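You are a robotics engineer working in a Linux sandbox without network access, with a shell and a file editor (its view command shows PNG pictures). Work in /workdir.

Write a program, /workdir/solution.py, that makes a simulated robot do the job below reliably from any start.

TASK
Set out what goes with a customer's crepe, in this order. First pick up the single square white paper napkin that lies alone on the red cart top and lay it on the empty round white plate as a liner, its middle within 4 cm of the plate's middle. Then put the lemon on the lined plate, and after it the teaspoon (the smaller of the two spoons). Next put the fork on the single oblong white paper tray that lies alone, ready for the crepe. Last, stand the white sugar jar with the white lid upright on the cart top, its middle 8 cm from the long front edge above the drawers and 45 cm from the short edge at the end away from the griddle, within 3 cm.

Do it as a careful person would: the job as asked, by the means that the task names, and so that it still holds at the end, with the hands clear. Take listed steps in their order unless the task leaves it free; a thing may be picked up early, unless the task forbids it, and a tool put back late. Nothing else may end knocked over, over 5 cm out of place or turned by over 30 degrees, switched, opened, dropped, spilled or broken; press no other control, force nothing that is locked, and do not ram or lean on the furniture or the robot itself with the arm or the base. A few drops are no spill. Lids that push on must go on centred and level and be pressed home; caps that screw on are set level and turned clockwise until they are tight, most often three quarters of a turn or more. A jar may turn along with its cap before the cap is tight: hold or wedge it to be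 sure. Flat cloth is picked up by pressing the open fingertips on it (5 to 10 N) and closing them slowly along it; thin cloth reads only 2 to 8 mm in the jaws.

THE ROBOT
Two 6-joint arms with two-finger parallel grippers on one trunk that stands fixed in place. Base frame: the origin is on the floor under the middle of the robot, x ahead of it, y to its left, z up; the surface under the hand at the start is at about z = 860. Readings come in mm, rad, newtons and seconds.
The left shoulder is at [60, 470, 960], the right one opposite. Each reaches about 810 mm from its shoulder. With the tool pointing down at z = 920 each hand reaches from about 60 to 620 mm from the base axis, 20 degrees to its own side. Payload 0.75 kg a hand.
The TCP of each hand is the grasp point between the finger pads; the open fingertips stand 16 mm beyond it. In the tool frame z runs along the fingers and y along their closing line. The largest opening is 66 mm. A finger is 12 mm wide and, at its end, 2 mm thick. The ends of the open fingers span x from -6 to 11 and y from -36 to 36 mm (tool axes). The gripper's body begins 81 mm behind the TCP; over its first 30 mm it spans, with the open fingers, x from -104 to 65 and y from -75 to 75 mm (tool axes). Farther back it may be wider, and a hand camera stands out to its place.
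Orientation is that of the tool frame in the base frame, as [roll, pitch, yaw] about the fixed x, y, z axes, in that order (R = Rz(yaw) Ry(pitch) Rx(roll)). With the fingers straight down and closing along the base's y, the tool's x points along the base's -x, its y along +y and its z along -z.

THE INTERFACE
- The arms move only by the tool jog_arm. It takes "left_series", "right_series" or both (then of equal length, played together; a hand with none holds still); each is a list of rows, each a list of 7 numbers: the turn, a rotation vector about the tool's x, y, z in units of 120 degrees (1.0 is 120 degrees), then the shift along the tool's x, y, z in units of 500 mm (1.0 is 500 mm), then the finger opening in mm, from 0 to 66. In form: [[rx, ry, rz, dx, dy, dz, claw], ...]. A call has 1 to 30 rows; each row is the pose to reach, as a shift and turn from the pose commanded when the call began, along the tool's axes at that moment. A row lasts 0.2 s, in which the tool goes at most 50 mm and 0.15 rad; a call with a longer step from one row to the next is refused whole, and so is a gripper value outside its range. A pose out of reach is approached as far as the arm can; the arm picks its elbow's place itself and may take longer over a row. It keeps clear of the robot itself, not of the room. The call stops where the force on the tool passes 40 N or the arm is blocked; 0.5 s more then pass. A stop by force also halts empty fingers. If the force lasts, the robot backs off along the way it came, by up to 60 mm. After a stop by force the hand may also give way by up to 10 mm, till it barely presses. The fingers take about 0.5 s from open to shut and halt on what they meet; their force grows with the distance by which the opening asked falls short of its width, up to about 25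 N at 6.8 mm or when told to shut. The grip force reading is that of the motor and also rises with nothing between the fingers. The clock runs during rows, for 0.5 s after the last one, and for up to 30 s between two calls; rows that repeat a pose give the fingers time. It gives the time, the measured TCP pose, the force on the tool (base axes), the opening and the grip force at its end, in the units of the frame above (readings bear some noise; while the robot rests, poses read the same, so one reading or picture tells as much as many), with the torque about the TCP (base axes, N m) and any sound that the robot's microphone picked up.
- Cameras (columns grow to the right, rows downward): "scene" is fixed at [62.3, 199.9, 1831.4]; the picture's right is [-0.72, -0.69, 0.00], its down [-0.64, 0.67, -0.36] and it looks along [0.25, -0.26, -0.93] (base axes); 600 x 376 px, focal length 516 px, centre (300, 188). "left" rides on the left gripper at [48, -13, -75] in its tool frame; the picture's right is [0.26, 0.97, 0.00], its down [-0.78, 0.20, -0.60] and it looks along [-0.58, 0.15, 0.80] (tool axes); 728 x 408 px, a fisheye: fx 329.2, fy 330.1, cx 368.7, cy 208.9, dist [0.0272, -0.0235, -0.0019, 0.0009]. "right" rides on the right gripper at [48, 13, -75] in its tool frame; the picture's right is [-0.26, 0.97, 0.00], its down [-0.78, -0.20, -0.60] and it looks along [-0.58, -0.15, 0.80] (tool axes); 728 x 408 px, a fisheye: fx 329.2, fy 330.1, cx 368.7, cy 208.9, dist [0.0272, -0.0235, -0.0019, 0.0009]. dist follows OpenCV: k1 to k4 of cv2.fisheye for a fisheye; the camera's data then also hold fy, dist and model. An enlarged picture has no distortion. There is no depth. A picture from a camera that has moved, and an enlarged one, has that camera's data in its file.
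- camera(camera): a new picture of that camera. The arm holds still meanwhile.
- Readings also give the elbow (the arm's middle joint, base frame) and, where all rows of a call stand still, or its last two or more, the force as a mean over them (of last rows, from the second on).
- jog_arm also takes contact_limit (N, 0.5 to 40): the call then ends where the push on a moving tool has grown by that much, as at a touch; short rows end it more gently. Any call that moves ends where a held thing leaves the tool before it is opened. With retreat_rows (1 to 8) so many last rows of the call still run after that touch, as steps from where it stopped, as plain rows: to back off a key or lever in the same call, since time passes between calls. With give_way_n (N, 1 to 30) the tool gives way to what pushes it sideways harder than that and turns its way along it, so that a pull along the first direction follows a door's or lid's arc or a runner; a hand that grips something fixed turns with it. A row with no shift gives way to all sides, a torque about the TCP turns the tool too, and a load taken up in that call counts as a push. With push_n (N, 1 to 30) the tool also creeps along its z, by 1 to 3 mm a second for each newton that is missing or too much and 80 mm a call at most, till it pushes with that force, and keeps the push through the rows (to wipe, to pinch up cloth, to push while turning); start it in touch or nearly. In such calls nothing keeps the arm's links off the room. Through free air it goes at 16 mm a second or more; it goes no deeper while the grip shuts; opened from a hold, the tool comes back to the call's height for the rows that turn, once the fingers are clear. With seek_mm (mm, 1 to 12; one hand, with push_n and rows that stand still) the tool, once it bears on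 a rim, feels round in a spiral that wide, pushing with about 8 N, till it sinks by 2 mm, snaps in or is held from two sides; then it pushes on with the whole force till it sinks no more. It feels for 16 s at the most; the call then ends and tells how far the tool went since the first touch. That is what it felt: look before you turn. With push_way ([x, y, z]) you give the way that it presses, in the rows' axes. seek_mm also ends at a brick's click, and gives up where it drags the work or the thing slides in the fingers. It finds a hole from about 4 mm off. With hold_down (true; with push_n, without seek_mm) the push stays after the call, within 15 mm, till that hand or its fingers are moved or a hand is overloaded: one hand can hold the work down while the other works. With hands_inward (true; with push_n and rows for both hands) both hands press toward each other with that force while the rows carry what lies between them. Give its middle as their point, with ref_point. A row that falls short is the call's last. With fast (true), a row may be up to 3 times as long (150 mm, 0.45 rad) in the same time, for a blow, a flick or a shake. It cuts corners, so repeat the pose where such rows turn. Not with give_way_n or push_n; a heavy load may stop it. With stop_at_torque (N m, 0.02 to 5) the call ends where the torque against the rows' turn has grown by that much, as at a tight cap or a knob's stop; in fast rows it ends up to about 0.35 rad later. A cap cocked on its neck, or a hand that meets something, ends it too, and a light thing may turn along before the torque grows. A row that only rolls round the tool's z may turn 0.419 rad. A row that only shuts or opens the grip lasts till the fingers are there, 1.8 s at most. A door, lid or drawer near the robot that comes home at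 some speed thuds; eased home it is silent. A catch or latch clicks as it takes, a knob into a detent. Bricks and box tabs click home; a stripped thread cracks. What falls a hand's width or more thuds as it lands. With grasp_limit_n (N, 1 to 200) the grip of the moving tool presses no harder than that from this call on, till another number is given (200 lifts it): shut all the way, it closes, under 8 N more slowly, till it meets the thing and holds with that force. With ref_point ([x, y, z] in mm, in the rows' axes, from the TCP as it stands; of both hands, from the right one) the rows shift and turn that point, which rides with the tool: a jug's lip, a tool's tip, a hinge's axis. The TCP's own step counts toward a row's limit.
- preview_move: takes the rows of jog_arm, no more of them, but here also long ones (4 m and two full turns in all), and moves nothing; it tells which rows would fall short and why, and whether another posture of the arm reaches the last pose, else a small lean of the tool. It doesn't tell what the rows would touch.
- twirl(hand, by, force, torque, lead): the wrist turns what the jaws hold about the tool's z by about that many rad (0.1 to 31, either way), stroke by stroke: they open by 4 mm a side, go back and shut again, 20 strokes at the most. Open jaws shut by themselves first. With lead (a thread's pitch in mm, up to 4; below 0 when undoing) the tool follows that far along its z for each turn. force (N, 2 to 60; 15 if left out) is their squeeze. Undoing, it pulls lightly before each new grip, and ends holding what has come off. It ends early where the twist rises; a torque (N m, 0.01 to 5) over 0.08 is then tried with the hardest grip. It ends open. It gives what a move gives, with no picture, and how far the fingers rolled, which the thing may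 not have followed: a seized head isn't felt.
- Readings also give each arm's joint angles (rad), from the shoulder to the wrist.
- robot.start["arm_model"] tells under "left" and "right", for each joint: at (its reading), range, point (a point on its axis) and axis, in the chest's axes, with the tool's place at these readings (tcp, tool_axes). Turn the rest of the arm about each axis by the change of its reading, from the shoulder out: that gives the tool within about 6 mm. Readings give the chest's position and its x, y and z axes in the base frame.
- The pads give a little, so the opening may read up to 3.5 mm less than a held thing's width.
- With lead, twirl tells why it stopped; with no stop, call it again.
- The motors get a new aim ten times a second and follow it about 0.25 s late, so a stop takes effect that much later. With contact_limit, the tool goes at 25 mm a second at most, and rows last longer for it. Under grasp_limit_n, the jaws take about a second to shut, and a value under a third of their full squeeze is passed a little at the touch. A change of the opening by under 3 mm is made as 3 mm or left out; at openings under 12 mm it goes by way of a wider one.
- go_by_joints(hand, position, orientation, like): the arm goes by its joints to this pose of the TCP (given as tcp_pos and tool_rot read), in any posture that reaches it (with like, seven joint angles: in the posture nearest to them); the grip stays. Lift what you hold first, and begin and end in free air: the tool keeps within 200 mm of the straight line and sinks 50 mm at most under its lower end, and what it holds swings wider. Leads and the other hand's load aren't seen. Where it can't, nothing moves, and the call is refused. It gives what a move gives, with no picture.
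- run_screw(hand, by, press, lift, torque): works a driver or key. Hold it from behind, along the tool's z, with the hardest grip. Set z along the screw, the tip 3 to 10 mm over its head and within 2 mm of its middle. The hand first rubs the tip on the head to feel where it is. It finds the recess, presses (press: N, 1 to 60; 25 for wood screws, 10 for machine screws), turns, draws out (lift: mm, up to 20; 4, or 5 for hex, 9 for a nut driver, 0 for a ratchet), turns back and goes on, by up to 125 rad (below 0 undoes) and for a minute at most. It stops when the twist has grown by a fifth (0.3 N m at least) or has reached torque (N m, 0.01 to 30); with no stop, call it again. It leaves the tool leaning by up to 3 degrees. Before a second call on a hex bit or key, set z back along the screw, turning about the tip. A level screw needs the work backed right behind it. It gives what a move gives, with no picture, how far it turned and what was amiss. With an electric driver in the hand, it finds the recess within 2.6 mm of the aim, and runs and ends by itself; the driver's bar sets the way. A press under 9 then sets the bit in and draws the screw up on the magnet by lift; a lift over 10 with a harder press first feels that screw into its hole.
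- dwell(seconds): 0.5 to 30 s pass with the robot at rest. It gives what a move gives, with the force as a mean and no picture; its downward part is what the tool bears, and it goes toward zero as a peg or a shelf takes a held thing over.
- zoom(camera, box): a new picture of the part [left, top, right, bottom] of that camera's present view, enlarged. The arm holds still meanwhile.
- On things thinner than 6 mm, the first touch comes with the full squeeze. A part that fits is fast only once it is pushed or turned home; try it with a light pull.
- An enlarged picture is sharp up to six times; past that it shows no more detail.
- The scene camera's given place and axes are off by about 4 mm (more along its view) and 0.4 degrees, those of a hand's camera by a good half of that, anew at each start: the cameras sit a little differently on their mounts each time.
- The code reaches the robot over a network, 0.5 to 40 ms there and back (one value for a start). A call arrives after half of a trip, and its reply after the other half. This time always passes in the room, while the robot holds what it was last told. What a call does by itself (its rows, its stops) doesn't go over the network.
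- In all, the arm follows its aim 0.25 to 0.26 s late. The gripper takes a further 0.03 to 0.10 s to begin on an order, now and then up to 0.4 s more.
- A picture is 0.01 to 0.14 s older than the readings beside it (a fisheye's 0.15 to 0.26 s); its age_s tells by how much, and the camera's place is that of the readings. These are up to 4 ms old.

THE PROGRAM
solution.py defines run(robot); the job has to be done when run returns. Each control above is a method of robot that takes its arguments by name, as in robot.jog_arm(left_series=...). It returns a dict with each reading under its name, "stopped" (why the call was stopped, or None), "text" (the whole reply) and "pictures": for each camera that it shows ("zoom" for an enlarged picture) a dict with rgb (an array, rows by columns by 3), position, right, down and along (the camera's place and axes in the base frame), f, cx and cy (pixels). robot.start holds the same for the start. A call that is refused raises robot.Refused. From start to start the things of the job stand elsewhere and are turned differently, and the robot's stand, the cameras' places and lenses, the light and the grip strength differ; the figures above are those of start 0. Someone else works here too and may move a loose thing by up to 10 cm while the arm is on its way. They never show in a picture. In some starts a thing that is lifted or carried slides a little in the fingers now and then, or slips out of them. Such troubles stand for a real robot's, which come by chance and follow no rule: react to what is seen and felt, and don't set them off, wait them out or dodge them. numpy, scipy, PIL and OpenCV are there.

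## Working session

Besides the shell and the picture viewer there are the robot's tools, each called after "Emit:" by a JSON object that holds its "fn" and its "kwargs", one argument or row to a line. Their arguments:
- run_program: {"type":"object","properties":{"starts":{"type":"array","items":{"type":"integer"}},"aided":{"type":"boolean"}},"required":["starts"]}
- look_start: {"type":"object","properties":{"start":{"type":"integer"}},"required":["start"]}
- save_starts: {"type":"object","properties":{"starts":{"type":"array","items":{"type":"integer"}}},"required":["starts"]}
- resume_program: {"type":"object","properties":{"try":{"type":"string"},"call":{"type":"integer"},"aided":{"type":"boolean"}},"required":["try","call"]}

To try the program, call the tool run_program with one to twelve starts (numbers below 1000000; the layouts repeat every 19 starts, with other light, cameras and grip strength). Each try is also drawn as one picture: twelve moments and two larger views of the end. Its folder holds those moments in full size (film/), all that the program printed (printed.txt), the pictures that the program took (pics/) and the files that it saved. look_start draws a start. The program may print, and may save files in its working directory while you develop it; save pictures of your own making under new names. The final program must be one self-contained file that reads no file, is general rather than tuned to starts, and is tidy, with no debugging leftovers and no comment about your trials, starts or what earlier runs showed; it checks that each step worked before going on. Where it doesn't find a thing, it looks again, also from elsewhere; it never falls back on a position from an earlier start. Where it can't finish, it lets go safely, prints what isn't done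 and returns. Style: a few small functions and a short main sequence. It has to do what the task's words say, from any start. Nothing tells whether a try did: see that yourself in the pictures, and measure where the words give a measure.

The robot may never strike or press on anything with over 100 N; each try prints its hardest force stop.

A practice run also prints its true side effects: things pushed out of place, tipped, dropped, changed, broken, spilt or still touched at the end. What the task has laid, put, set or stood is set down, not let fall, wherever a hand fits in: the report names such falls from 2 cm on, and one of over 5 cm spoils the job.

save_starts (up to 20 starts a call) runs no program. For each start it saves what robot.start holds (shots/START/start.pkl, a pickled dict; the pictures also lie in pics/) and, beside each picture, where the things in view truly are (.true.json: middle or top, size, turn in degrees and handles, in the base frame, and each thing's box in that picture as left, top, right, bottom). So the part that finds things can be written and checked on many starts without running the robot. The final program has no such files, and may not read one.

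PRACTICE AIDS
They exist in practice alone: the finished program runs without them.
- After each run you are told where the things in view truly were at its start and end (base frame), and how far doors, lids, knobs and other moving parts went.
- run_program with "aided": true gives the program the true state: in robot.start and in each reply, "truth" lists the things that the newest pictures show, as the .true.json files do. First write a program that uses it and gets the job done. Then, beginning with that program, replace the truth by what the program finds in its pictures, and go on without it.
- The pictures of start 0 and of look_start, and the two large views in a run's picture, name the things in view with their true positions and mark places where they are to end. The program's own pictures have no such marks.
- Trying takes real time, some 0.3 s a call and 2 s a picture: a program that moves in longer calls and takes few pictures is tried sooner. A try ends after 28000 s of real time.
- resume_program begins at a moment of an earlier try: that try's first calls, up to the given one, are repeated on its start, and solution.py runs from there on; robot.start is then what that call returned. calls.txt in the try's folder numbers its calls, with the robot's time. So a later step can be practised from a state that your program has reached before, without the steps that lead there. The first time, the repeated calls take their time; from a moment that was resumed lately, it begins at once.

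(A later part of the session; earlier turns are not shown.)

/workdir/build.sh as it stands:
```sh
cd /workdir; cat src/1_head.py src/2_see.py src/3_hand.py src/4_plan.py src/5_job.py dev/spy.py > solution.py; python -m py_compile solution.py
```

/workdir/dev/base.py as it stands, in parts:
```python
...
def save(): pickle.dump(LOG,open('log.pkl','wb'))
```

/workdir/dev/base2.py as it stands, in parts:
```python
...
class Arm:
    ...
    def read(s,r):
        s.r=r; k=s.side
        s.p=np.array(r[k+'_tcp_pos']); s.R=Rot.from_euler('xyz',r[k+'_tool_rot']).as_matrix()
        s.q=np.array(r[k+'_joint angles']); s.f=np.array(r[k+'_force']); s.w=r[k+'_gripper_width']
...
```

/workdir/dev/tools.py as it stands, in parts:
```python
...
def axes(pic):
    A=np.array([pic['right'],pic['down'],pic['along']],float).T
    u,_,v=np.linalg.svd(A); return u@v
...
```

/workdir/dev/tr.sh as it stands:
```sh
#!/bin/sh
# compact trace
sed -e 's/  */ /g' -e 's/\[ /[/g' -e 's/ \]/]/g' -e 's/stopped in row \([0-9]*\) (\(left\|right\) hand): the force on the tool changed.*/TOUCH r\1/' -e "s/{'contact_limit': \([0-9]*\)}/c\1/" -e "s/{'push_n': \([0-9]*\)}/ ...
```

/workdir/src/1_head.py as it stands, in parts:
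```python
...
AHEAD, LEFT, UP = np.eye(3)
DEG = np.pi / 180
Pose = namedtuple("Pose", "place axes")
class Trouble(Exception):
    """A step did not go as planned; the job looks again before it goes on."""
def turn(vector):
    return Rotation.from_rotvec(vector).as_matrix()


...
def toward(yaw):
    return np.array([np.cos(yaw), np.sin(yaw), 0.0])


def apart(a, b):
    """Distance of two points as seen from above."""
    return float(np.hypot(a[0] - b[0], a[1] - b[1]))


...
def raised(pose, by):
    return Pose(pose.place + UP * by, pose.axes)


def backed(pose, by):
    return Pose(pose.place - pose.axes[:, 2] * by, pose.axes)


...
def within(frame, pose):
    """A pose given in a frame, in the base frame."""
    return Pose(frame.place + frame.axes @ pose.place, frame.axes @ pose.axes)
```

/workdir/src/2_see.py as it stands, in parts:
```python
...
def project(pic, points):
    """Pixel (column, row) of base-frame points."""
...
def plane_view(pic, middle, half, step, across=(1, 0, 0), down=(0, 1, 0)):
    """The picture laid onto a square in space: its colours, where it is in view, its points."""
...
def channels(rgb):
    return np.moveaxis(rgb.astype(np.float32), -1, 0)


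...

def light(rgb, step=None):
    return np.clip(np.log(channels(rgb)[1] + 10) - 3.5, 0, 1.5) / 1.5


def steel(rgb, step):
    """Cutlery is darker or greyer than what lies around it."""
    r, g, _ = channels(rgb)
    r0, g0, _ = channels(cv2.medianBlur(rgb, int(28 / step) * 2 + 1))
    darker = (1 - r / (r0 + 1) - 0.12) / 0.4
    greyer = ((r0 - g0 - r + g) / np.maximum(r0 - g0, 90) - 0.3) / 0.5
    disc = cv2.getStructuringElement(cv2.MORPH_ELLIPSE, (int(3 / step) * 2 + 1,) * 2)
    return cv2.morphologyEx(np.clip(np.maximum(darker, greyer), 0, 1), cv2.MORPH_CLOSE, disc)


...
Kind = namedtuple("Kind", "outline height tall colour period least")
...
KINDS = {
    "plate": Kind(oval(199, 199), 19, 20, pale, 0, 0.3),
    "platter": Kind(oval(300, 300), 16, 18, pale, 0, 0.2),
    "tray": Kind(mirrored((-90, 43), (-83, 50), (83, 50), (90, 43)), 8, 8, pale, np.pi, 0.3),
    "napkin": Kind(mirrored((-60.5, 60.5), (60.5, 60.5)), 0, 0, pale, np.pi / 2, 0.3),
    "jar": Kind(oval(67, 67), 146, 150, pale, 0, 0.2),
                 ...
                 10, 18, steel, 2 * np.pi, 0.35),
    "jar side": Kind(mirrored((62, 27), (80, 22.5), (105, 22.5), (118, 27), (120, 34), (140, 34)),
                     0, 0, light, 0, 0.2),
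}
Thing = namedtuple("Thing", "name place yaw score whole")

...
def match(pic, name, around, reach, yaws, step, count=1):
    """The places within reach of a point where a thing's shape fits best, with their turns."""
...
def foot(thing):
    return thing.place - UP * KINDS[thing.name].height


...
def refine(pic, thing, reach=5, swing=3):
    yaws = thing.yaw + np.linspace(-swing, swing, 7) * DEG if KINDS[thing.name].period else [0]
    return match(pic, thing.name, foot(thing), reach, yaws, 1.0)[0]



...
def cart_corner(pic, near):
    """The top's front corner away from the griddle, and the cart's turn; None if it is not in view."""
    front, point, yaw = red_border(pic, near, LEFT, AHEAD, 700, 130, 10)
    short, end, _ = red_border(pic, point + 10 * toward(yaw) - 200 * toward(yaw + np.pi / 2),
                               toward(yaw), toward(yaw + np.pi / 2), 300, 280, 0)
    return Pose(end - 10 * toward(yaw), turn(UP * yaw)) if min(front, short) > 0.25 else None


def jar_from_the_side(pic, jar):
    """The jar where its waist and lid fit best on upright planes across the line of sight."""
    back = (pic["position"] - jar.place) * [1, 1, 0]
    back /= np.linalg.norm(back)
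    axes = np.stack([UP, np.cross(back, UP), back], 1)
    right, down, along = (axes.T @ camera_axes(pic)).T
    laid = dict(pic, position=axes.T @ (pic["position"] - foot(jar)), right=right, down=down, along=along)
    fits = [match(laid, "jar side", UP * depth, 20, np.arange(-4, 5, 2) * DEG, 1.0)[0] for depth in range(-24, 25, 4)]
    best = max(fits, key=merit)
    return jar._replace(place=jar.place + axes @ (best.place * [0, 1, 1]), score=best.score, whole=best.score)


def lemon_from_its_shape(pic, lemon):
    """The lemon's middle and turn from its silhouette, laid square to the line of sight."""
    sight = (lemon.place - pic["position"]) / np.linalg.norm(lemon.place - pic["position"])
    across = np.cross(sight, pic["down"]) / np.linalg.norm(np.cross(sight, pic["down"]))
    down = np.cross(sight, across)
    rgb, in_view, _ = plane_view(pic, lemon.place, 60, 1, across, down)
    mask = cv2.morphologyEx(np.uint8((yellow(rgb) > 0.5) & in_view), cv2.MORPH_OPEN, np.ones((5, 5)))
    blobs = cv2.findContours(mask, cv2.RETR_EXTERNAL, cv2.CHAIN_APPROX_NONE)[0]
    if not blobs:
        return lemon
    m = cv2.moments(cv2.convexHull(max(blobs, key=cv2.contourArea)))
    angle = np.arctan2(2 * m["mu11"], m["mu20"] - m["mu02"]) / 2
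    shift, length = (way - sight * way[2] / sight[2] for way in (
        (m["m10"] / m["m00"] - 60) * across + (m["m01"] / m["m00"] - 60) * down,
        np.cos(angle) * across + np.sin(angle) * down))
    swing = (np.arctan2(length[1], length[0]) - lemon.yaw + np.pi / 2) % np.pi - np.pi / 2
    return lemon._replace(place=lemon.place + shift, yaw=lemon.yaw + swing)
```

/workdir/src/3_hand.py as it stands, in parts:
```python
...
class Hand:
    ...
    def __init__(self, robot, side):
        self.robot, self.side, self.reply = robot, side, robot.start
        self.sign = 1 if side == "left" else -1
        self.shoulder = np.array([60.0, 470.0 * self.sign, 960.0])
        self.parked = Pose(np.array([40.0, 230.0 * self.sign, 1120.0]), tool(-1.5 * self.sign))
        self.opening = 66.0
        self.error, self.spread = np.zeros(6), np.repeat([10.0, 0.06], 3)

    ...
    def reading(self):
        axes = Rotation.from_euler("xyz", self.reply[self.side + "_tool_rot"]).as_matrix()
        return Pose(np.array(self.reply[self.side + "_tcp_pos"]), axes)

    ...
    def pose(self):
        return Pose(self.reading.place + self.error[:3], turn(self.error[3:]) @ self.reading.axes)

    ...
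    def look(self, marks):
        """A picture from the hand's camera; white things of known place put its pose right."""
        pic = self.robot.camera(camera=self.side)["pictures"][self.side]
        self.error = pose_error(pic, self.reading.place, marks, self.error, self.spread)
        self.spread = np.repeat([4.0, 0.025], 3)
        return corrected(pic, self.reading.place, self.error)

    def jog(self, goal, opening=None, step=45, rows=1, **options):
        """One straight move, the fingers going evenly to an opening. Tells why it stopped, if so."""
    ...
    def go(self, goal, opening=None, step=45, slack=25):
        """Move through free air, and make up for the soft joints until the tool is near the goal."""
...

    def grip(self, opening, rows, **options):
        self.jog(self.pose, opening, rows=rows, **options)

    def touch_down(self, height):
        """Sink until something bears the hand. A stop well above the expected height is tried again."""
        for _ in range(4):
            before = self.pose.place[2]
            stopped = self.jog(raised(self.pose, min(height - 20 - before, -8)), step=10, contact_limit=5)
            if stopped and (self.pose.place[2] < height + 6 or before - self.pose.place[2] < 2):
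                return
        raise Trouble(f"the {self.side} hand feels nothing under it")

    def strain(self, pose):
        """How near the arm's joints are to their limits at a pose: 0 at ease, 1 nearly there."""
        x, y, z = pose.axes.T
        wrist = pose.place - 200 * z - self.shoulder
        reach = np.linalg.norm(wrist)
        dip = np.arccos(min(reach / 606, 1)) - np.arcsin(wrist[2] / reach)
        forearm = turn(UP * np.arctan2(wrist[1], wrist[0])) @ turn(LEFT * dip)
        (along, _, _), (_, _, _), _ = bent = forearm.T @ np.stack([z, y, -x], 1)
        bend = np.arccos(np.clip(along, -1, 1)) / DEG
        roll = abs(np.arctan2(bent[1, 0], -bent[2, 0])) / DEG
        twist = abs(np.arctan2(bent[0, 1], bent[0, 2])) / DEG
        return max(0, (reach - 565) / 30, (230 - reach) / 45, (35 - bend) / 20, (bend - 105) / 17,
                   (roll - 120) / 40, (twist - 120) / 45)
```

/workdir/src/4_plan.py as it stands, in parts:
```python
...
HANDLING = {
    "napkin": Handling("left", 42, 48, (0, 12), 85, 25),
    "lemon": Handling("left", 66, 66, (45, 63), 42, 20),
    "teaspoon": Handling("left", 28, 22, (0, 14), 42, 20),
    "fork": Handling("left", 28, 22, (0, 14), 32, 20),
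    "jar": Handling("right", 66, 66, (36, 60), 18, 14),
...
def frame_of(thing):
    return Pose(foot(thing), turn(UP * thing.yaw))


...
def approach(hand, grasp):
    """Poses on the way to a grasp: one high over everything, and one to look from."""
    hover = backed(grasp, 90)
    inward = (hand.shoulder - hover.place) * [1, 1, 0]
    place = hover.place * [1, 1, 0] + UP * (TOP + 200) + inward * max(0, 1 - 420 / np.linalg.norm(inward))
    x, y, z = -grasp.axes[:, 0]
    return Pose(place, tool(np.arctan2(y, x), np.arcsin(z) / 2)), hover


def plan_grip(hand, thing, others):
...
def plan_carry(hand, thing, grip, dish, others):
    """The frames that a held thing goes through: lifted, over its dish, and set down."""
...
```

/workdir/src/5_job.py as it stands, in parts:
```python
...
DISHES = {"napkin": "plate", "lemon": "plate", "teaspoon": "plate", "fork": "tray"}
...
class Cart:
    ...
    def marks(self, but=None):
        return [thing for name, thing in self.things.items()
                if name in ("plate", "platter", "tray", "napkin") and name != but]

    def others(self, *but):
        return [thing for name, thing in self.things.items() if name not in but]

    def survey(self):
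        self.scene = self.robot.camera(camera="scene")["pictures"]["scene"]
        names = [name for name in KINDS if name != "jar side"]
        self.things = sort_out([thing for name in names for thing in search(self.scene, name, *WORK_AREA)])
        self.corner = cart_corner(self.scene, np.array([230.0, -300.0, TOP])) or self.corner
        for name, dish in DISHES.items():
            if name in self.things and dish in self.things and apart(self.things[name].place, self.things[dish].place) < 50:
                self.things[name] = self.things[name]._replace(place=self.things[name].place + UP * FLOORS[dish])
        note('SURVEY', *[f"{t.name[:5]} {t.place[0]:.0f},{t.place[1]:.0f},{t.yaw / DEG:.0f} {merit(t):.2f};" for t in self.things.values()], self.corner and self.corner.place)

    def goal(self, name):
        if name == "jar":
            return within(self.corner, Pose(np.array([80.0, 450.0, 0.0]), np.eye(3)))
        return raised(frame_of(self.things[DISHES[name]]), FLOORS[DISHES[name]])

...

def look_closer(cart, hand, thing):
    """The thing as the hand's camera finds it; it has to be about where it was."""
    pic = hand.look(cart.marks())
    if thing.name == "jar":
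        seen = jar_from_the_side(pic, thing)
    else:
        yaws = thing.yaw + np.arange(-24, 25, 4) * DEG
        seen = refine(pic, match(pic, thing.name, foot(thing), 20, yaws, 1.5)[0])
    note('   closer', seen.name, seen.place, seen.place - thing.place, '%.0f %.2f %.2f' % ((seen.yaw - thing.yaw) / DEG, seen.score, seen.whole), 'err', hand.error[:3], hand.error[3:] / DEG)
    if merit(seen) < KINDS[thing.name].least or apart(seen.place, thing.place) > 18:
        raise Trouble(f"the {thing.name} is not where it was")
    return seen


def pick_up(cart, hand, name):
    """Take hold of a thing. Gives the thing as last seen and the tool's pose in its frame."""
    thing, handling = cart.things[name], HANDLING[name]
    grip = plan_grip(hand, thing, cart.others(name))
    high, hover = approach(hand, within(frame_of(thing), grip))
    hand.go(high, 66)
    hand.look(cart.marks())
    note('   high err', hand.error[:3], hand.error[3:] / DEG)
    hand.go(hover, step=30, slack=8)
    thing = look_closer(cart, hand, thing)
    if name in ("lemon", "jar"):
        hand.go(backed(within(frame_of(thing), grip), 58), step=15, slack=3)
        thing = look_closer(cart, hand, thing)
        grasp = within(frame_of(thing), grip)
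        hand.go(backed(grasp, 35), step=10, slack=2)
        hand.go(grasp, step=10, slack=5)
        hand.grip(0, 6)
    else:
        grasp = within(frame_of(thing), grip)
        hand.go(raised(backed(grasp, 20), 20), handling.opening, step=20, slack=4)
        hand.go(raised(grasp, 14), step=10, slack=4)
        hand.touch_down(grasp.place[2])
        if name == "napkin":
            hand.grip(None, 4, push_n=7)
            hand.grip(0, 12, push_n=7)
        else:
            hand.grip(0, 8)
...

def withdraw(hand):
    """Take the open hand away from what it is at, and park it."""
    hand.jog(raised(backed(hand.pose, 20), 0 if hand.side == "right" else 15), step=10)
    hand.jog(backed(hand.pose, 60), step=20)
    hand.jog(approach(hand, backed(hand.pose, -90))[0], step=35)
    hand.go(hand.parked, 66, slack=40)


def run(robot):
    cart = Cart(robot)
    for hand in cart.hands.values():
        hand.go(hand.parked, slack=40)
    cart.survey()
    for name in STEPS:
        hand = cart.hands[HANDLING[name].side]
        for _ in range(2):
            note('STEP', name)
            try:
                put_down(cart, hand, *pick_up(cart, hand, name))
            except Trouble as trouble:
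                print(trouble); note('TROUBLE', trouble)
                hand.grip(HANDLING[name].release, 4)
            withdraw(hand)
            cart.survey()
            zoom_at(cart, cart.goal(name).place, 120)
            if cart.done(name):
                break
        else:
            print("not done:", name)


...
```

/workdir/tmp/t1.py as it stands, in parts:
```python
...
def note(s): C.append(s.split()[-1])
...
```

View /workdir/tmp/a.png

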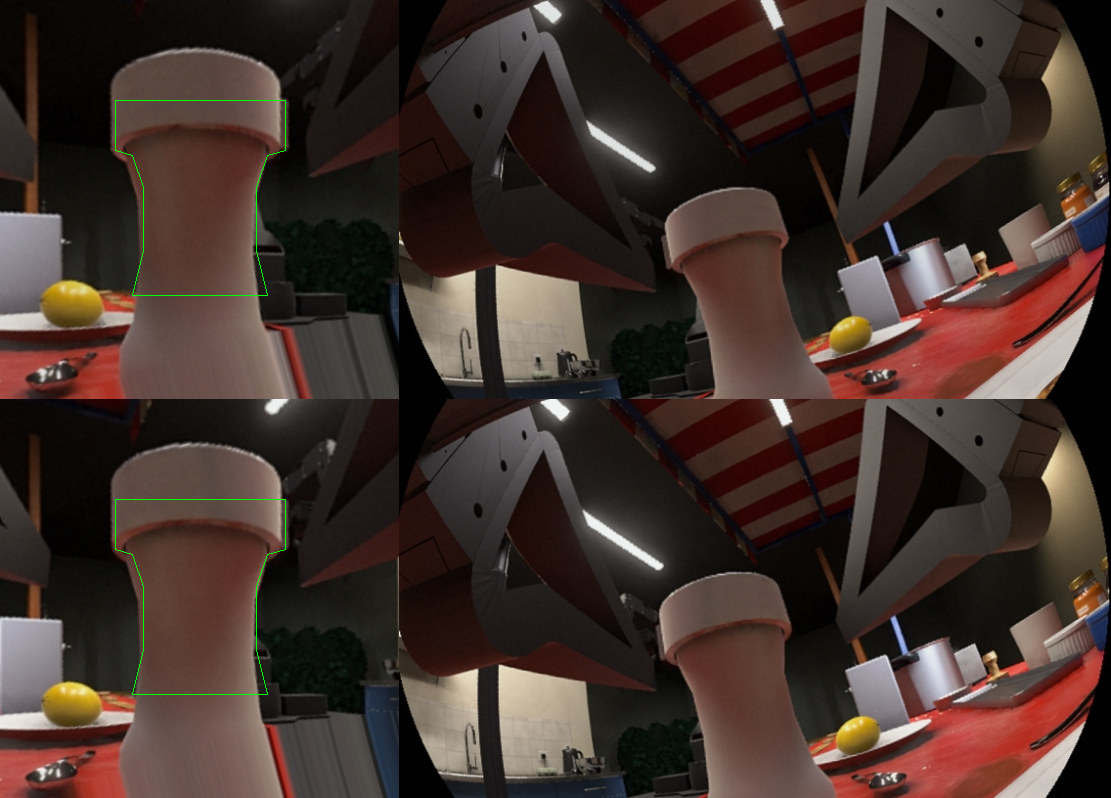

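```bash
cd /workdir; python - <<'E'
s=open('src/2_see.py').read()
a=s.index('def light('); b=s.index('def steel(')
s=s[:a]+s[b:]
a=s.index('    "jar side": Kind('); b=s.index('}\nThing = ')
s=s[:a]+s[b:]
a=s.index('def jar_from_the_side('); b=s.index('def lemon_from_its_shape(')
s=s[:a]+'''def jar_from_the_side(pic, jar):
    """The jar, shifted across the line of sight to where both sides of its waist and lid show."""
    side = np.cross(UP, jar.place - pic["position"])
    side /= np.linalg.norm(side)
    heights, radii = np.array(JAR_PROFILE, float).T[:, :, None]
    shifts = np.arange(-25, 25.1, 0.5)
    shade = np.log(gaussian_filter(channels(pic["rgb"])[0], 1) + 10)

    def at(offsets):
        pixels = project(pic, foot(jar) + heights[..., None] * UP + (shifts + offsets)[..., None] * side)
        return map_coordinates(shade, [pixels[..., 1], pixels[..., 0]], order=1, mode="nearest")

    edges = [abs(at(sign * (radii - 2)) - at(sign * (radii + 2))).mean(0) for sign in (-1, 1)]
    fit = gaussian_filter(np.sqrt(edges[0] * edges[1]), 2)
    return jar._replace(place=jar.place + side * shifts[fit.argmax()], score=fit.max())


def has_left(pic, thing):
    """Whether the bare red top shows inside the outline of a thing."""
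    rgb, in_view, points = plane_view(pic, thing.place, 110, 2)
    corners = (KINDS[thing.name].outline @ turn(UP * thing.yaw)[:2, :2].T / 2 + 55).round().astype(np.int32)
    inside = cv2.distanceTransform(cv2.fillPoly(np.zeros(in_view.shape, np.uint8), [corners], 1), cv2.DIST_L2, 5) > 5
    r, g, b = channels(rgb)
    bare = (r > 70) & (g < 0.62 * r) & (g - b < 25) & in_view
    note('   bare', thing.name, '%.3f seen %.2f' % (bare[inside].mean(), (in_view & (r > 70))[inside].mean()))
    return bare[inside].mean() > 0.04


'''+s[b:]
s=s.replace('''Thing = namedtuple(''','''JAR_PROFILE = (70, 25), (85, 23), (95, 23.5), (105, 25), (113, 27), (126, 33.5), (135, 33.5), (144, 33.5)
Thing = namedtuple(''')
s=s.replace("return Pose(end - 10 * toward(yaw), turn(UP * yaw))","return Pose(end - 6 * toward(yaw), turn(UP * yaw))")
open('src/2_see.py','w').write(s)

s=open('src/3_hand.py').read()
s=s.replace("self.reading.place + self.error[:3], turn","self.reading.place + self.error[:3] * [1, 1, 0], turn")
a=s.index('    def touch_down('); b=s.index('    def strain(')
s=s[:a]+'''    def press(self, force, opening=None, rows=6):
        """Sink until something bears the hand with that force, and keep it so while the fingers move."""
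        self.grip(opening, rows, push_n=force, push_way=(self.reading.axes.T @ -UP).tolist())

'''+s[b:]
s=s.replace("def grip(self, opening, rows, **options)","def grip(self, opening, rows=1, **options)")
s=s.replace("        self.opening = 66.0\n","        self.opening, self.shut_width = 66.0, 0.0\n")
open('src/3_hand.py','w').write(s)

s=open('src/4_plan.py').read()
s=s.replace('(0, 12), 85','(-1, 12), 85').replace('28, 22, (0, 14)','28, 22, (1, 14)').replace("hover = backed(grasp, 90)","hover = backed(grasp, 100)")
open('src/4_plan.py','w').write(s)

s=open('src/5_job.py').read()
s=s.replace('''        names = [name for name in KINDS if name != "jar side"]
''','').replace("for name in names for thing in search","for name in KINDS for thing in search")
s=s.replace('''        self.corner = cart_corner''','''        if "lemon" in self.things:
            self.things["lemon"] = lemon_from_its_shape(self.scene, self.things["lemon"])
        self.corner = cart_corner''')
a=s.index('def look_closer('); b=s.index('def withdraw(')
s=s[:a]+'''def look_closer(cart, hand, thing):
    """The thing as the hand's camera finds it; it has to be about where it was."""
    pic = hand.look(cart.marks())
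    if thing.name == "jar":
        seen = jar_from_the_side(pic, thing)
    elif thing.name == "lemon":
        seen = lemon_from_its_shape(pic, thing)._replace(score=0 if has_left(pic, thing) else 1)
    else:
        seen = refine(pic, match(pic, thing.name, foot(thing), 25, thing.yaw + np.arange(-24, 25, 4) * DEG, 1.5)[0])
    note('   closer', seen.name, seen.place, seen.place - thing.place, '%.0f %.2f %.2f' % ((seen.yaw - thing.yaw) / DEG, seen.score, seen.whole), 'err', hand.error[:3], hand.error[3:] / DEG)
    if seen.score < 0.35 or apart(seen.place, thing.place) > 19:
        raise Trouble(f"the {thing.name} is not where it was")
    if KINDS[thing.name].colour is steel:  # a slanted view tells little about its place along its length
        along = toward(seen.yaw)
        seen = seen._replace(place=seen.place - 0.7 * along * (along @ (seen.place - thing.place)))
    return seen


def take_round(cart, hand, thing, grip):
    """Bring the open fingers round the lemon or the jar, looking on the way, and shut them."""
    for distance in (62, 42):
        hand.go(backed(within(frame_of(thing), grip), distance), step=12, slack=3)
        thing = look_closer(cart, hand, thing)
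    hand.go(within(frame_of(thing), grip), step=10, slack=6)
    hand.grip(0, 5)
    return thing


def take_flat(cart, hand, thing, grip):
    """Set the fingertips down on the napkin or beside a handle, and shut them there."""
    grasp = within(frame_of(thing), grip)
    hand.go(raised(backed(grasp, 20), 20), HANDLING[thing.name].opening, step=20, slack=5)
    hand.go(raised(grasp, 10), step=10, slack=5)
    if thing.name == "napkin":
        hand.press(7)
        if has_left(hand.look(cart.marks("napkin")), thing):
            raise Trouble("the napkin is not where it was")
        hand.press(7, 0, rows=12)
    else:
        hand.press(2)
        hand.grip(0)
    return thing


def holds(hand, name):
    least, most = HANDLING[name].widths
    return hand.opening == 0 and least <= hand.width - hand.shut_width <= most


def pick_up(cart, hand, name):
    """Take hold of a thing. Gives the thing as last seen and the tool's pose in its frame."""
    thing = cart.things[name]
    grip = plan_grip(hand, thing, cart.others(name))
    high, hover = approach(hand, within(frame_of(thing), grip))
    hand.go(high, 66)
    hand.look(cart.marks())
    note('   high err', hand.error[:3], hand.error[3:] / DEG)
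    hand.go(hover, step=30, slack=8)
    take = take_round if name in ("lemon", "jar") else take_flat
    thing = take(cart, hand, look_closer(cart, hand, thing), grip)
    note('   grasp off', hand.pose.place - within(frame_of(thing), grip).place)
    if not holds(hand, name):
        raise Trouble(f"the fingers do not hold the {name}")
    return thing, grip


def let_go(hand, name):
    """Lower what the hand holds until it is borne, and open the fingers."""
    if name == "napkin":  # pressed open, so that it spreads out again
        hand.press(7)
        hand.press(7, HANDLING[name].release, rows=12)
    else:
        hand.press(2)
        hand.jog(raised(hand.pose, 6))
        hand.grip(HANDLING[name].release, 1 if name in ("teaspoon", "fork") else 6)


def put_down(cart, hand, thing, grip):
    name, handling = thing.name, HANDLING[thing.name]
    lifted, over, spot = (within(frame, grip) for frame in plan_carry(hand, thing, grip, cart.goal(name), cart.others(name, "tray")))
    hand.go(lifted, step=12, slack=7)
    if name == "napkin" and not has_left(hand.look(cart.marks(name)), thing):
        raise Trouble("the napkin did not come up")
    hand.go(over, step=handling.step, slack=7)
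    hand.look(cart.marks(name))
    note('   over err', hand.error[:3], hand.error[3:] / DEG)
    hand.go(raised(spot, 12), step=10, slack=5)
    if name in DISHES:
        has_left(hand.look(cart.marks(name)), cart.things[DISHES[name]])
    cart.laid.add(name)
    let_go(hand, name)
    note('   put off', hand.pose.place - spot.place)


'''+s[b:]
s=s.replace("backed(hand.pose, -90)","backed(hand.pose, -100)")
s=s.replace('''        hand.go(hand.parked, slack=40)
''','''        hand.go(hand.parked, slack=40)
        hand.grip(0)
        hand.shut_width = hand.width
        hand.grip(66)
''').replace("for _ in range(2):","for _ in range(3):")
open('src/5_job.py','w').write(s)
E
sh build.sh
```

```text
(no output)
```

Emit:
{"fn": "run_program", "kwargs": {
  "starts": [0,5],
  "aided": true
}}

```text
start 0: the program ran to its end; ended at 255 s after 160 calls; force stops 0; side effects: none; picture: runs/009_start0/film.png
truly, at the start (base frame, mm): paper napkin middle [290.0, 230.0, 860.0], its own corners [[227.0, 288.0, 860.0], [232.0, 167.0, 860.0], [353.0, 172.0, 860.0], [348.0, 293.0, 860.0]], 100% lying open; side plate middle [480.0, 210.0, 870.0], turned -90.0 degrees; lemon middle [432.0, -5.0, 888.0], turned -95.0 degrees; teaspoon middle [554.0, 20.0, 867.0], turned -67.0 degrees; fork middle [370.0, 0.0, 871.0], turned -90.0 degrees; paper tray middle [270.0, 0.0, 864.0], turned 0.0 degrees; sugar jar middle [450.0, -150.0, 928.0], turned -90.0 degrees; cart front strip top [320.0, 490.0, 860.0], turned -90.0 degrees; white sugar lid middle [450.0, -150.0, 994.0], turned -90.0 degrees; cart locker drawer middle [451.0, -228.0, 737.0], slid to 0.0 (shut 0.0, open 475.0)
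truly, at the end (base frame, mm): paper napkin middle [477.0, 202.0, 870.0], its own corners [[421.0, 255.0, 872.0], [414.0, 158.0, 874.0], [527.0, 140.0, 874.0], [534.0, 249.0, 866.0]], 87% lying open; side plate middle [480.0, 210.0, 870.0], turned -90.0 degrees; lemon middle [484.0, 242.0, 895.0], turned -5.0 degrees; teaspoon middle [472.0, 169.0, 877.0], turned -6.0 degrees; fork middle [269.0, 2.0, 874.0], turned -89.0 degrees; paper tray middle [270.0, 0.0, 864.0], turned 0.0 degrees; sugar jar middle [278.0, -196.0, 928.0], turned -90.0 degrees; cart front strip top [320.0, 490.0, 860.0], turned -90.0 degrees; white sugar lid middle [278.0, -196.0, 994.0], turned -90.0 degrees
truly, parts that move: cart locker drawer slides from 0 (shut) to 475 (open) mm: 0 at the start, 0 to 0 on the way, 0 at the end
the teaspoon is not where it was
the teaspoon is not where it was
not done: teaspoon

start 5: the program ran to its end; ended at 297 s after 172 calls; force stops 0; side effects: none; picture: runs/009_start5/film.png
truly, at the start (base frame, mm): paper napkin middle [290.0, 230.0, 860.0], its own corners [[227.0, 288.0, 860.0], [232.0, 167.0, 860.0], [353.0, 172.0, 860.0], [348.0, 293.0, 860.0]], 100% lying open; side plate middle [480.0, 210.0, 870.0], turned -90.0 degrees; lemon middle [439.0, 15.0, 888.0], turned 179.0 degrees; teaspoon middle [593.0, -36.0, 867.0], turned 3.0 degrees; fork middle [370.0, 0.0, 871.0], turned -90.0 degrees; paper tray middle [270.0, 0.0, 864.0], turned 0.0 degrees; sugar jar middle [450.0, -150.0, 928.0], turned -90.0 degrees; cart front strip top [320.0, 490.0, 860.0], turned -90.0 degrees; white sugar lid middle [450.0, -150.0, 994.0], turned -90.0 degrees; crepe griddle plug middle [510.0, 493.0, 978.0], turned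 180.0 degrees; steel ladle tray middle [715.0, 247.0, 868.0], turned -89.0 degrees; crepe middle [620.0, -300.0, 866.0], its own corners [[534.0, -214.0, 866.0], [533.0, -387.0, 866.0], [707.0, -387.0, 866.0], [695.0, -199.0, 866.0]], 100% lying open; crepe platter middle [620.0, -300.0, 869.0], turned -90.0 degrees
truly, at the end (base frame, mm): paper napkin middle [478.0, 200.0, 871.0], its own corners [[416.0, 244.0, 871.0], [430.0, 162.0, 868.0], [536.0, 156.0, 872.0], [531.0, 248.0, 866.0]], 82% lying open; side plate middle [480.0, 210.0, 870.0], turned -90.0 degrees; lemon middle [488.0, 233.0, 895.0], turned 179.0 degrees; teaspoon middle [593.0, -36.0, 867.0], turned 3.0 degrees; fork middle [269.0, 0.0, 874.0], turned -88.0 degrees; paper tray middle [270.0, 0.0, 864.0], turned 0.0 degrees; sugar jar middle [273.0, -203.0, 928.0], turned -90.0 degrees; cart front strip top [320.0, 490.0, 860.0], turned -90.0 degrees; white sugar lid middle [273.0, -203.0, 994.0], turned -90.0 degrees
the teaspoon is not where it was
the teaspoon is not where it was
the teaspoon is not where it was
not done: teaspoon
the fork is not where it was
the fork is not where it was
not done: fork
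```

```bash
cd /workdir; dev/tr.sh runs/009_start0/trace.txt 250 | sed -e "s/'push_way.*//" | awk '/STEP jar/{exit} {print}' | sed -n '7,34p;60,125p'; echo; dev/tr.sh runs/009_start5/trace.txt 250 | grep -A3 -E "SURVEY|closer|TROUBLE" | grep -E "SURVEY|closer|TROUBLE|STEP" | cut -c1-215
```

```text
SURVEY plate 482,200,0 0.95; teasp 554,8,295 0.77; table 690,-102,0 0.75; lemon 432,-17,89 0.72; fork 368,-9,270 0.61; tray 270,-9,91 0.57; napki 292,221,2 0.54; jar 448,-159,0 0.40; platt 618,-310,0 0.35; [192.9 -657.7 860.]
STEP napkin
 plan cost 0.00
8 20.5 l [289.6 224.6 1060.8] F [-9.2 8.3 -6.4] w 65.6 0.1 q [95 1 90 48] 
 high err [-1.5 -7.1 2.6] [-2. 2.3 2.3]
10 21.8 l [296.4 223.6 980.] F [1.9 0.5 6.3] w 65.6 0.2 q [108 -3 73 48] 
 closer napkin [291.5 221. 860.] [0. 0. 0.] 0 0.64 0.22 err [-0.5 -7.9 3.4] [-2.1 2.3 3.1]
12 23.5 l [292.5 229.9 915.9] F [1.4 -1. 5.8] w 41.9 0.1 q [116 -4 61 49] 
13 24.8 l [292.5 228.3 886.1] F [1.2 0.6 6.1] w 41.9 0.0 q [119 -4 56 49] 
14 26.7 l [293.3 227.2 876.1] F [1.7 -1.3 16.7] w 41.6 0.1 q [120 -4 54 49] {'push_n': 7, 
 bare napkin 0.000 seen 0.73
16 29.9 l [293.1 226.9 876.2] F [2.3 -2.8 12.8] w 1.9 15.8 q [120 -4 54 49] {'push_n': 7, 
 grasp off [2.1 -1.4 0.2]
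 plan cost 0.00
17 32.2 l [287.8 232.5 944.3] F [-0.6 -1. -9.6] w 1.6 15.2 q [112 -3 70 47] 
18 33.3 l [290.2 229. 960.8] F [0.7 0.4 -7.8] w 1.6 15.4 q [112 -3 70 47] 
 bare napkin 0.191 seen 0.84
20 35.7 l [481.8 204.6 974.4] F [-16.5 11.4 -5.7] w 1.6 14.7 q [67 -3 83 23] 
21 36.6 l [483.9 206.1 962.2] F [-13.7 10.3 -3.6] w 1.6 15.3 q [67 -3 84 23] 
 over err [1.1 -7.1 1.3] [-2.8 1.8 2.5]
23 38.8 l [483.4 205.9 898.5] F [2. -2.3 5.5] w 1.6 15.9 q [74 -3 73 23] 
24 39.7 l [479.5 207.2 892.8] F [5.9 -2.7 6.] w 1.6 14.9 q [76 -4 73 25] 
 bare plate 0.000 seen 0.49
26 41.7 l [481.8 205.7 882.6] F [11.5 -6.8 15.9] w 1.6 15.1 q [76 -4 70 25] {'push_n': 7, 
27 44.8 l [483.6 207.3 882.8] F [-0.8 2.9 10.2] w 47.4 0.1 q [77 -4 70 25] {'push_n': 7, 
 put off [3.5 0.1 0.8]
28 46.3 l [477.5 209.4 895.2] F [-6.5 5. -6.3] w 48.0 0.1 q [74 -3 76 24] 
29 47.6 l [479. 208. 947.6] F [0. 0.3 -7.9] w 48.0 0.1 q [66 -3 85 24] 
49 80.1 l [483.7 238.2 926.6] F [3. -0.8 5.5] w 52.5 24.2 q [97 -21 50 39] 
50 81.2 l [483.4 237.2 907.2] F [-1.9 2.5 2.4] w 52.5 24.1 q [97 -21 49 40] 
 bare plate 0.000 seen 0.62
52 83.2 l [483.9 236.3 899.8] F [3.3 -1.5 5.5] w 52.5 24.2 q [97 -21 48 40] {'push_n': 2, 
53 84.1 l [482.4 237.8 898.4] F [1.5 0.4 -1.7] w 52.5 23.6 q [98 -21 48 40] 
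54 86.2 l [481.9 238. 898.3] F [5.3 -2.9 1.3] w 65.9 0.2 q [98 -22 48 40] 
 put off [-1.5 2.9 1.8]
55 87.7 l [473.9 238. 920.1] F [0.3 1.4 -8.5] w 65.9 0.0 q [96 -21 53 38] 
56 89.0 l [454.3 234.1 976.] F [2. -0.4 -8.8] w 65.9 0.0 q [94 -19 61 37] 
57 90.3 l [417.1 256.8 1060.7] F [0.3 -0.2 -8.9] w 65.9 0.1 q [85 -6 81 25] 
58 93.2 l [38.1 242.1 1121.4] F [2. 7.8 -10.4] w 65.9 0.1 q [101 -4 103 10] 
SURVEY plate 482,200,0 0.95; lemon 490,232,175 0.77; teasp 554,8,295 0.77; table 690,-102,0 0.75; fork 369,-8,270 0.66; tray 270,-9,91 0.57; jar 448,-159,0 0.39; platt 618,-310,0 0.35; [192.9 -657.7 860.]
STEP teaspoon
 plan cost 0.50
61 101.3 l [374.3 209.2 1055.2] F [-11.7 7.9 -5.1] w 65.9 0.2 q [91 6 76 -32] 
 high err [0.8 -6.3 2.9] [-2.5 2.3 2.3]
63 103.7 l [521.8 83. 960.7] F [-16.5 11.3 -2.] w 65.9 0.1 q [63 14 57 -37] 
 closer teaspoon [555.5 7.5 868.] [1.5 -1. 0.] -1 0.76 0.85 err [2.1 -7.3 6.6] [-2.1 2.3 2.6]
65 105.4 l [539.5 50.7 911.7] F [-18.6 15.4 -0.7] w 28.2 0.1 q [54 15 56 -37] 
66 106.7 l [542.3 41.2 883.6] F [-18.9 14.9 0.8] w 28.2 0.1 q [54 15 53 -38] 
67 108.6 l [544.5 38.6 875.3] F [2.8 -0.8 4.6] w 28.2 0.0 q [54 16 51 -39] {'push_n': 2, 
68 109.7 l [544.6 38.6 874.9] F [-12.3 9.8 3.5] w 6.1 25.1 q [54 16 51 -39] 
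 grasp off [3.1 -2.7 1.]
 plan cost 0.29
69 111.4 l [538.4 43.4 885.9] F [-2.8 3. -8.3] w 6.1 25.3 q [51 14 57 -37] 
70 112.7 l [540.9 40.7 911.5] F [3.7 -4.1 -7.2] w 6.1 25.1 q [50 14 58 -36] 
71 117.0 l [449.3 168.2 926.1] F [12.9 -10.6 -3.] w 6.1 24.5 q [102 -33 40 58] 
72 117.9 l [446.5 168.6 925.5] F [5.2 -3.9 0.4] w 6.1 25.3 q [102 -33 41 58] 
73 118.8 l [446.8 169.9 922.6] F [-1.9 0.7 3.9] w 6.1 24.8 q [102 -32 41 58] 
 over err [1. -3.1 0.] [-3.3 2.4 3.1]
75 120.4 l [449.3 166.3 892.4] F [-2.4 1.9 5.] w 6.1 24.8 q [103 -35 39 61] 
 bare plate 0.000 seen 0.45
77 122.4 l [449.9 165.6 890.8] F [-0.3 -0.2 7.1] w 6.1 25.0 q [103 -36 38 61] {'push_n': 2, 
78 123.3 l [449.5 165.9 890.7] F [-1.3 2. 0.3] w 6.1 25.1 q [103 -35 39 61] 
79 124.4 l [448.5 166.6 890.] F [-5. 6.5 -0.3] w 22.1 0.0 q [103 -35 39 60] 
 put off [-0.4 1.4 10.1]
80 125.9 l [437.9 170.6 906.8] F [3. -1.4 -7.8] w 22.1 0.1 q [103 -32 43 57] 
81 127.4 l [409.3 171.5 961.3] F [2.1 -1.3 -8.6] w 22.1 0.1 q [102 -30 51 56] 
82 128.9 l [374.5 196.3 1059.2] F [-0.7 0. -8.2] w 22.1 0.1 q [88 -12 78 38] 
83 131.8 l [41. 235.4 1121.9] F [1. 2.3 -9.4] w 65.9 0.1 q [99 -4 105 8] 
SURVEY plate 482,200,0 0.94; lemon 490,232,174 0.77; table 690,-102,0 0.75; fork 369,-8,270 0.65; tray 270,-9,91 0.57; teasp 774,62,2 0.45; jar 448,-159,0 0.39; platt 618,-310,0 0.35; [192.9 -657.7 860.]
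STEP teaspoon
 plan cost 12.70
86 140.8 l [412.4 254.9 1056.4] F [-10.5 8. -5.] w 65.9 0.0 q [95 -17 69 40] 
 high err [-0.3 -4.4 -1.] [-3.7 2.3 1.9]
88 143.8 l [667. 110.9 940.4] F [-20.9 12. 0.4] w 65.9 0.1 q [55 -2 29 20] 
 closer teaspoon [749. 56.5 868.] [-25. -5.5 0.] 1 0.25 0.30 err [0.3 -4.4 -0.1] [-3.5 2. 2.4]
TROUBLE the teaspoon is not where it was
90 145.8 l [668.7 110.1 943.] F [-10.7 6.6 2.8] w 22.1 0.1 q [54 -2 29 20] 
91 147.3 l [657.5 116.9 944.8] F [22.6 -13.7 -3.3] w 22.1 0.0 q [58 -2 30 20] 
92 148.6 l [617.2 141.1 986.2] F [20.2 -12.3 -0.1] w 22.1 0.1 q [72 -2 28 20] 
93 150.7 l [419.6 258.8 1066.3] F [10.8 -6.4 1.8] w 22.1 0.1 q [94 -18 70 41] 
94 153.8 l [38.2 240.5 1120.9] F [2.3 8.4 -9.3] w 65.9 0.0 q [100 -3 105 10] 
SURVEY plate 482,200,0 0.94; lemon 490,232,174 0.77; table 690,-102,0 0.75; fork 369,-8,270 0.66; tray 270,-9,91 0.57; teasp 774,62,2 0.45; jar 448,-159,0 0.40; platt 618,-310,0 0.35; [192.9 -657.7 860.]
STEP teaspoon
 plan cost 12.70
97 163.1 l [412.4 252.8 1056.1] F [-11.1 8.4 -5.2] w 65.9 0.1 q [95 -18 70 42] 
 high err [-0.1 -3.6 -1.8] [-3.5 2.3 2.]
99 166.1 l [667.6 111.6 940.8] F [-22.2 12.3 -0.7] w 65.9 0.0 q [55 -1 29 19] 
 closer teaspoon [752.5 57. 868.] [-21.5 -5. 0.] -2 0.24 0.22 err [0.4 -3.7 -0.9] [-3.2 1.9 2.5]
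TROUBLE the teaspoon is not where it was
101 168.0 l [668.3 111.2 941.4] F [-13.1 7.1 1.9] w 21.8 0.0 q [55 -1 29 19] 
102 169.5 l [657.2 117.7 944.5] F [23. -14. -2.9] w 21.8 0.1 q [58 -1 29 19] 
103 170.8 l [618.5 140.6 985.9] F [20.5 -13. 0.] w 21.8 0.1 q [72 -1 28 19] 
104 172.9 l [421.3 260.2 1065.8] F [13.3 -8.2 4.3] w 21.8 0.0 q [94 -18 69 41] 
105 176.0 l [34.3 238.1 1120.3] F [2.3 8.4 -9.1] w 65.9 0.2 q [100 -3 104 10] 

SURVEY napki 288,226,2 0.92; platt 614,-305,0 0.83; jar 446,-154,0 0.78; lemon 433,11,-1 0.77; plate 478,205,0 0.77; teasp 694,-96,1 0.64; fork 368,-3,269 0.55; tray 266,-4,91 0.52; table 658,324,91 0.43; [190.9 -65
STEP napkin
 closer napkin [288.5 226.5 860.] [0. 0. 0.] -1 0.63 0.19 err [-5.5 -10.8 6.3] [-1.5 -2.3 -0.6]
SURVEY platt 614,-305,0 0.83; jar 446,-154,0 0.78; lemon 433,11,-2 0.77; plate 478,205,0 0.77; teasp 694,-96,1 0.63; fork 368,-3,269 0.55; tray 266,-4,91 0.52; table 658,326,91 0.43; [190.9 -651.7 860.]
STEP lemon
 closer lemon [429.9 10.5 888.] [-2.9 -0.3 0.] -1 1.00 0.80 err [-12. -11.8 6.3] [-2.2 -2. -0.5]
 closer lemon [429.4 10.5 888.] [-0.5 0.1 0.] 0 1.00 0.80 err [-11.3 -12.7 6.3] [-2.2 -2. -0.7]
 closer lemon [429.1 10.6 888.] [-0.3 0. 0.] 0 1.00 0.80 err [-11.2 -13.1 5.7] [-2.1 -2. -0.7]
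SURVEY platt 614,-305,0 0.83; lemon 482,229,176 0.82; jar 446,-154,0 0.77; plate 478,205,0 0.77; teasp 694,-96,1 0.64; fork 368,-4,269 0.57; tray 266,-4,91 0.52; table 658,326,91 0.43; [190.9 -651.7 860.]
STEP teaspoon
 closer teaspoon [667.5 -97.5 868.] [-26. -1.5 0.] -4 0.43 0.40 err [-11.1 -12.5 8.4] [-1.2 -2.2 -2.1]
TROUBLE the teaspoon is not where it was
SURVEY platt 614,-305,0 0.83; lemon 482,229,175 0.82; jar 446,-154,0 0.77; plate 478,205,0 0.76; teasp 694,-96,1 0.64; fork 368,-4,269 0.57; tray 266,-4,91 0.50; table 658,326,91 0.43; [190.9 -651.7 860.]
STEP teaspoon
 closer teaspoon [667.5 -98. 868.] [-26. -2. 0.] -4 0.43 0.35 err [-10.4 -12.2 8.7] [-1.2 -2.1 -2.]
TROUBLE the teaspoon is not where it was
SURVEY platt 614,-305,0 0.82; lemon 482,229,176 0.82; plate 478,205,0 0.76; jar 446,-152,0 0.75; teasp 694,-96,1 0.63; fork 368,-4,269 0.57; tray 266,-4,91 0.52; table 658,324,91 0.42; [190.9 -651.7 860.]
STEP teaspoon
 closer teaspoon [721. -105. 868.] [27.5 -9. 0.] -5 0.49 0.00 err [-10.7 -12.9 11.5] [-1.4 -2.3 -2.]
TROUBLE the teaspoon is not where it was
SURVEY platt 614,-305,0 0.83; lemon 482,229,176 0.82; jar 446,-154,0 0.78; plate 478,205,0 0.76; teasp 694,-96,1 0.64; fork 368,-4,269 0.57; tray 266,-4,91 0.51; table 658,330,91 0.43; [190.9 -651.7 860.]
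STEP fork
 closer fork [366.5 -11.5 870.] [-2. -8. 0.] 1 0.70 0.33 err [-7.5 -7. 4.6] [-1.3 -2. 0.2]
SURVEY platt 614,-305,0 0.83; lemon 482,229,176 0.82; jar 446,-154,0 0.78; plate 478,205,0 0.76; teasp 694,-96,1 0.63; fork 658,324,91 0.49; tray 266,-4,91 0.38; [190.9 -651.7 860.]
STEP fork
 closer fork [658. 323. 870.] [0.5 -0.5 0.] -5 0.32 0.14 err [-5.6 -7.6 4.3] [-1. -3.3 -0.]
TROUBLE the fork is not where it was
SURVEY platt 614,-305,0 0.83; lemon 482,229,176 0.82; jar 446,-154,0 0.79; plate 478,205,0 0.77; teasp 694,-96,1 0.64; fork 658,322,91 0.49; tray 266,-4,91 0.38; [190.9 -651.7 860.]
STEP fork
 closer fork [659. 323.5 870.] [1.5 1. 0.] -5 0.33 0.14 err [-6. -7.9 4.7] [-1. -3.2 -0.1]
TROUBLE the fork is not where it was
SURVEY platt 614,-305,0 0.83; lemon 482,229,175 0.82; jar 446,-154,0 0.78; plate 478,205,0 0.77; teasp 694,-96,1 0.64; fork 658,324,91 0.49; tray 266,-4,91 0.37; [190.9 -651.7 860.]
STEP jar
 closer jar [448.4 -152.8 1006.] [1.9 0.7 0.] 0 0.63 0.78 err [-5.5 -4.8 -5.3] [-1.8 -3.5 4.8]
 closer jar [448.4 -152.8 1006.] [0. 0. 0.] 0 0.90 0.78 err [-7.6 -3.4 -5.6] [-1.3 -3.4 4.5]
 closer jar [448.4 -152.8 1006.] [0. 0. 0.] 0 0.95 0.78 err [-8.5 -1.9 -6.] [-1.3 -3.7 4.4]
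SURVEY platt 614,-305,0 0.83; lemon 482,229,175 0.82; plate 478,205,0 0.77; teasp 694,-96,1 0.64; jar 269,-205,0 0.63; fork 658,322,91 0.49; tray 266,-4,91 0.39; [190.9 -651.7 860.]
```

```bash
cd /workdir; grep -E "zoom|camera': 'scene" runs/009_start0/trace.txt | cut -d' ' -f1,2 | xargs; grep -E "zoom|camera': 'scene" runs/009_start5/trace.txt | cut -d' ' -f1,2| xargs; python - <<'E'
import pickle
from PIL import Image
ims=[]
for run,idx in (('009_start0',None),('009_start5',None)):
    L=pickle.load(open(f'runs/{run}/log.pkl','rb'))[1]
    z=[r['pictures']['zoom']['rgb'] for n,k,r in L if n=='zoom']; s=[r['pictures']['scene']['rgb'] for n,k,r in L if n=='camera' and 'scene' in r['pictures']]
    ims+=[s[-1],z[0],z[-3] if run[-1]=='0' else z[1],z[-2]]
M=Image.new('RGB',(1200,376*4))
for k,i in enumerate(ims): M.paste(Image.fromarray(i).resize((600,376)),((k//4)*600,(k%4)*376))
M.save('tmp/a.png')
E
```

```text
7 camera 32 camera 33 zoom 59 camera 60 zoom 84 camera 85 zoom 95 camera 96 zoom 106 camera 107 zoom 132 camera 133 zoom 159 camera 160 zoom
7 camera 31 camera 32 zoom 60 camera 61 zoom 73 camera 74 zoom 86 camera 87 zoom 97 camera 98 zoom 122 camera 123 zoom 133 camera 134 zoom 144 camera 145 zoom 171 camera 172 zoom
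```

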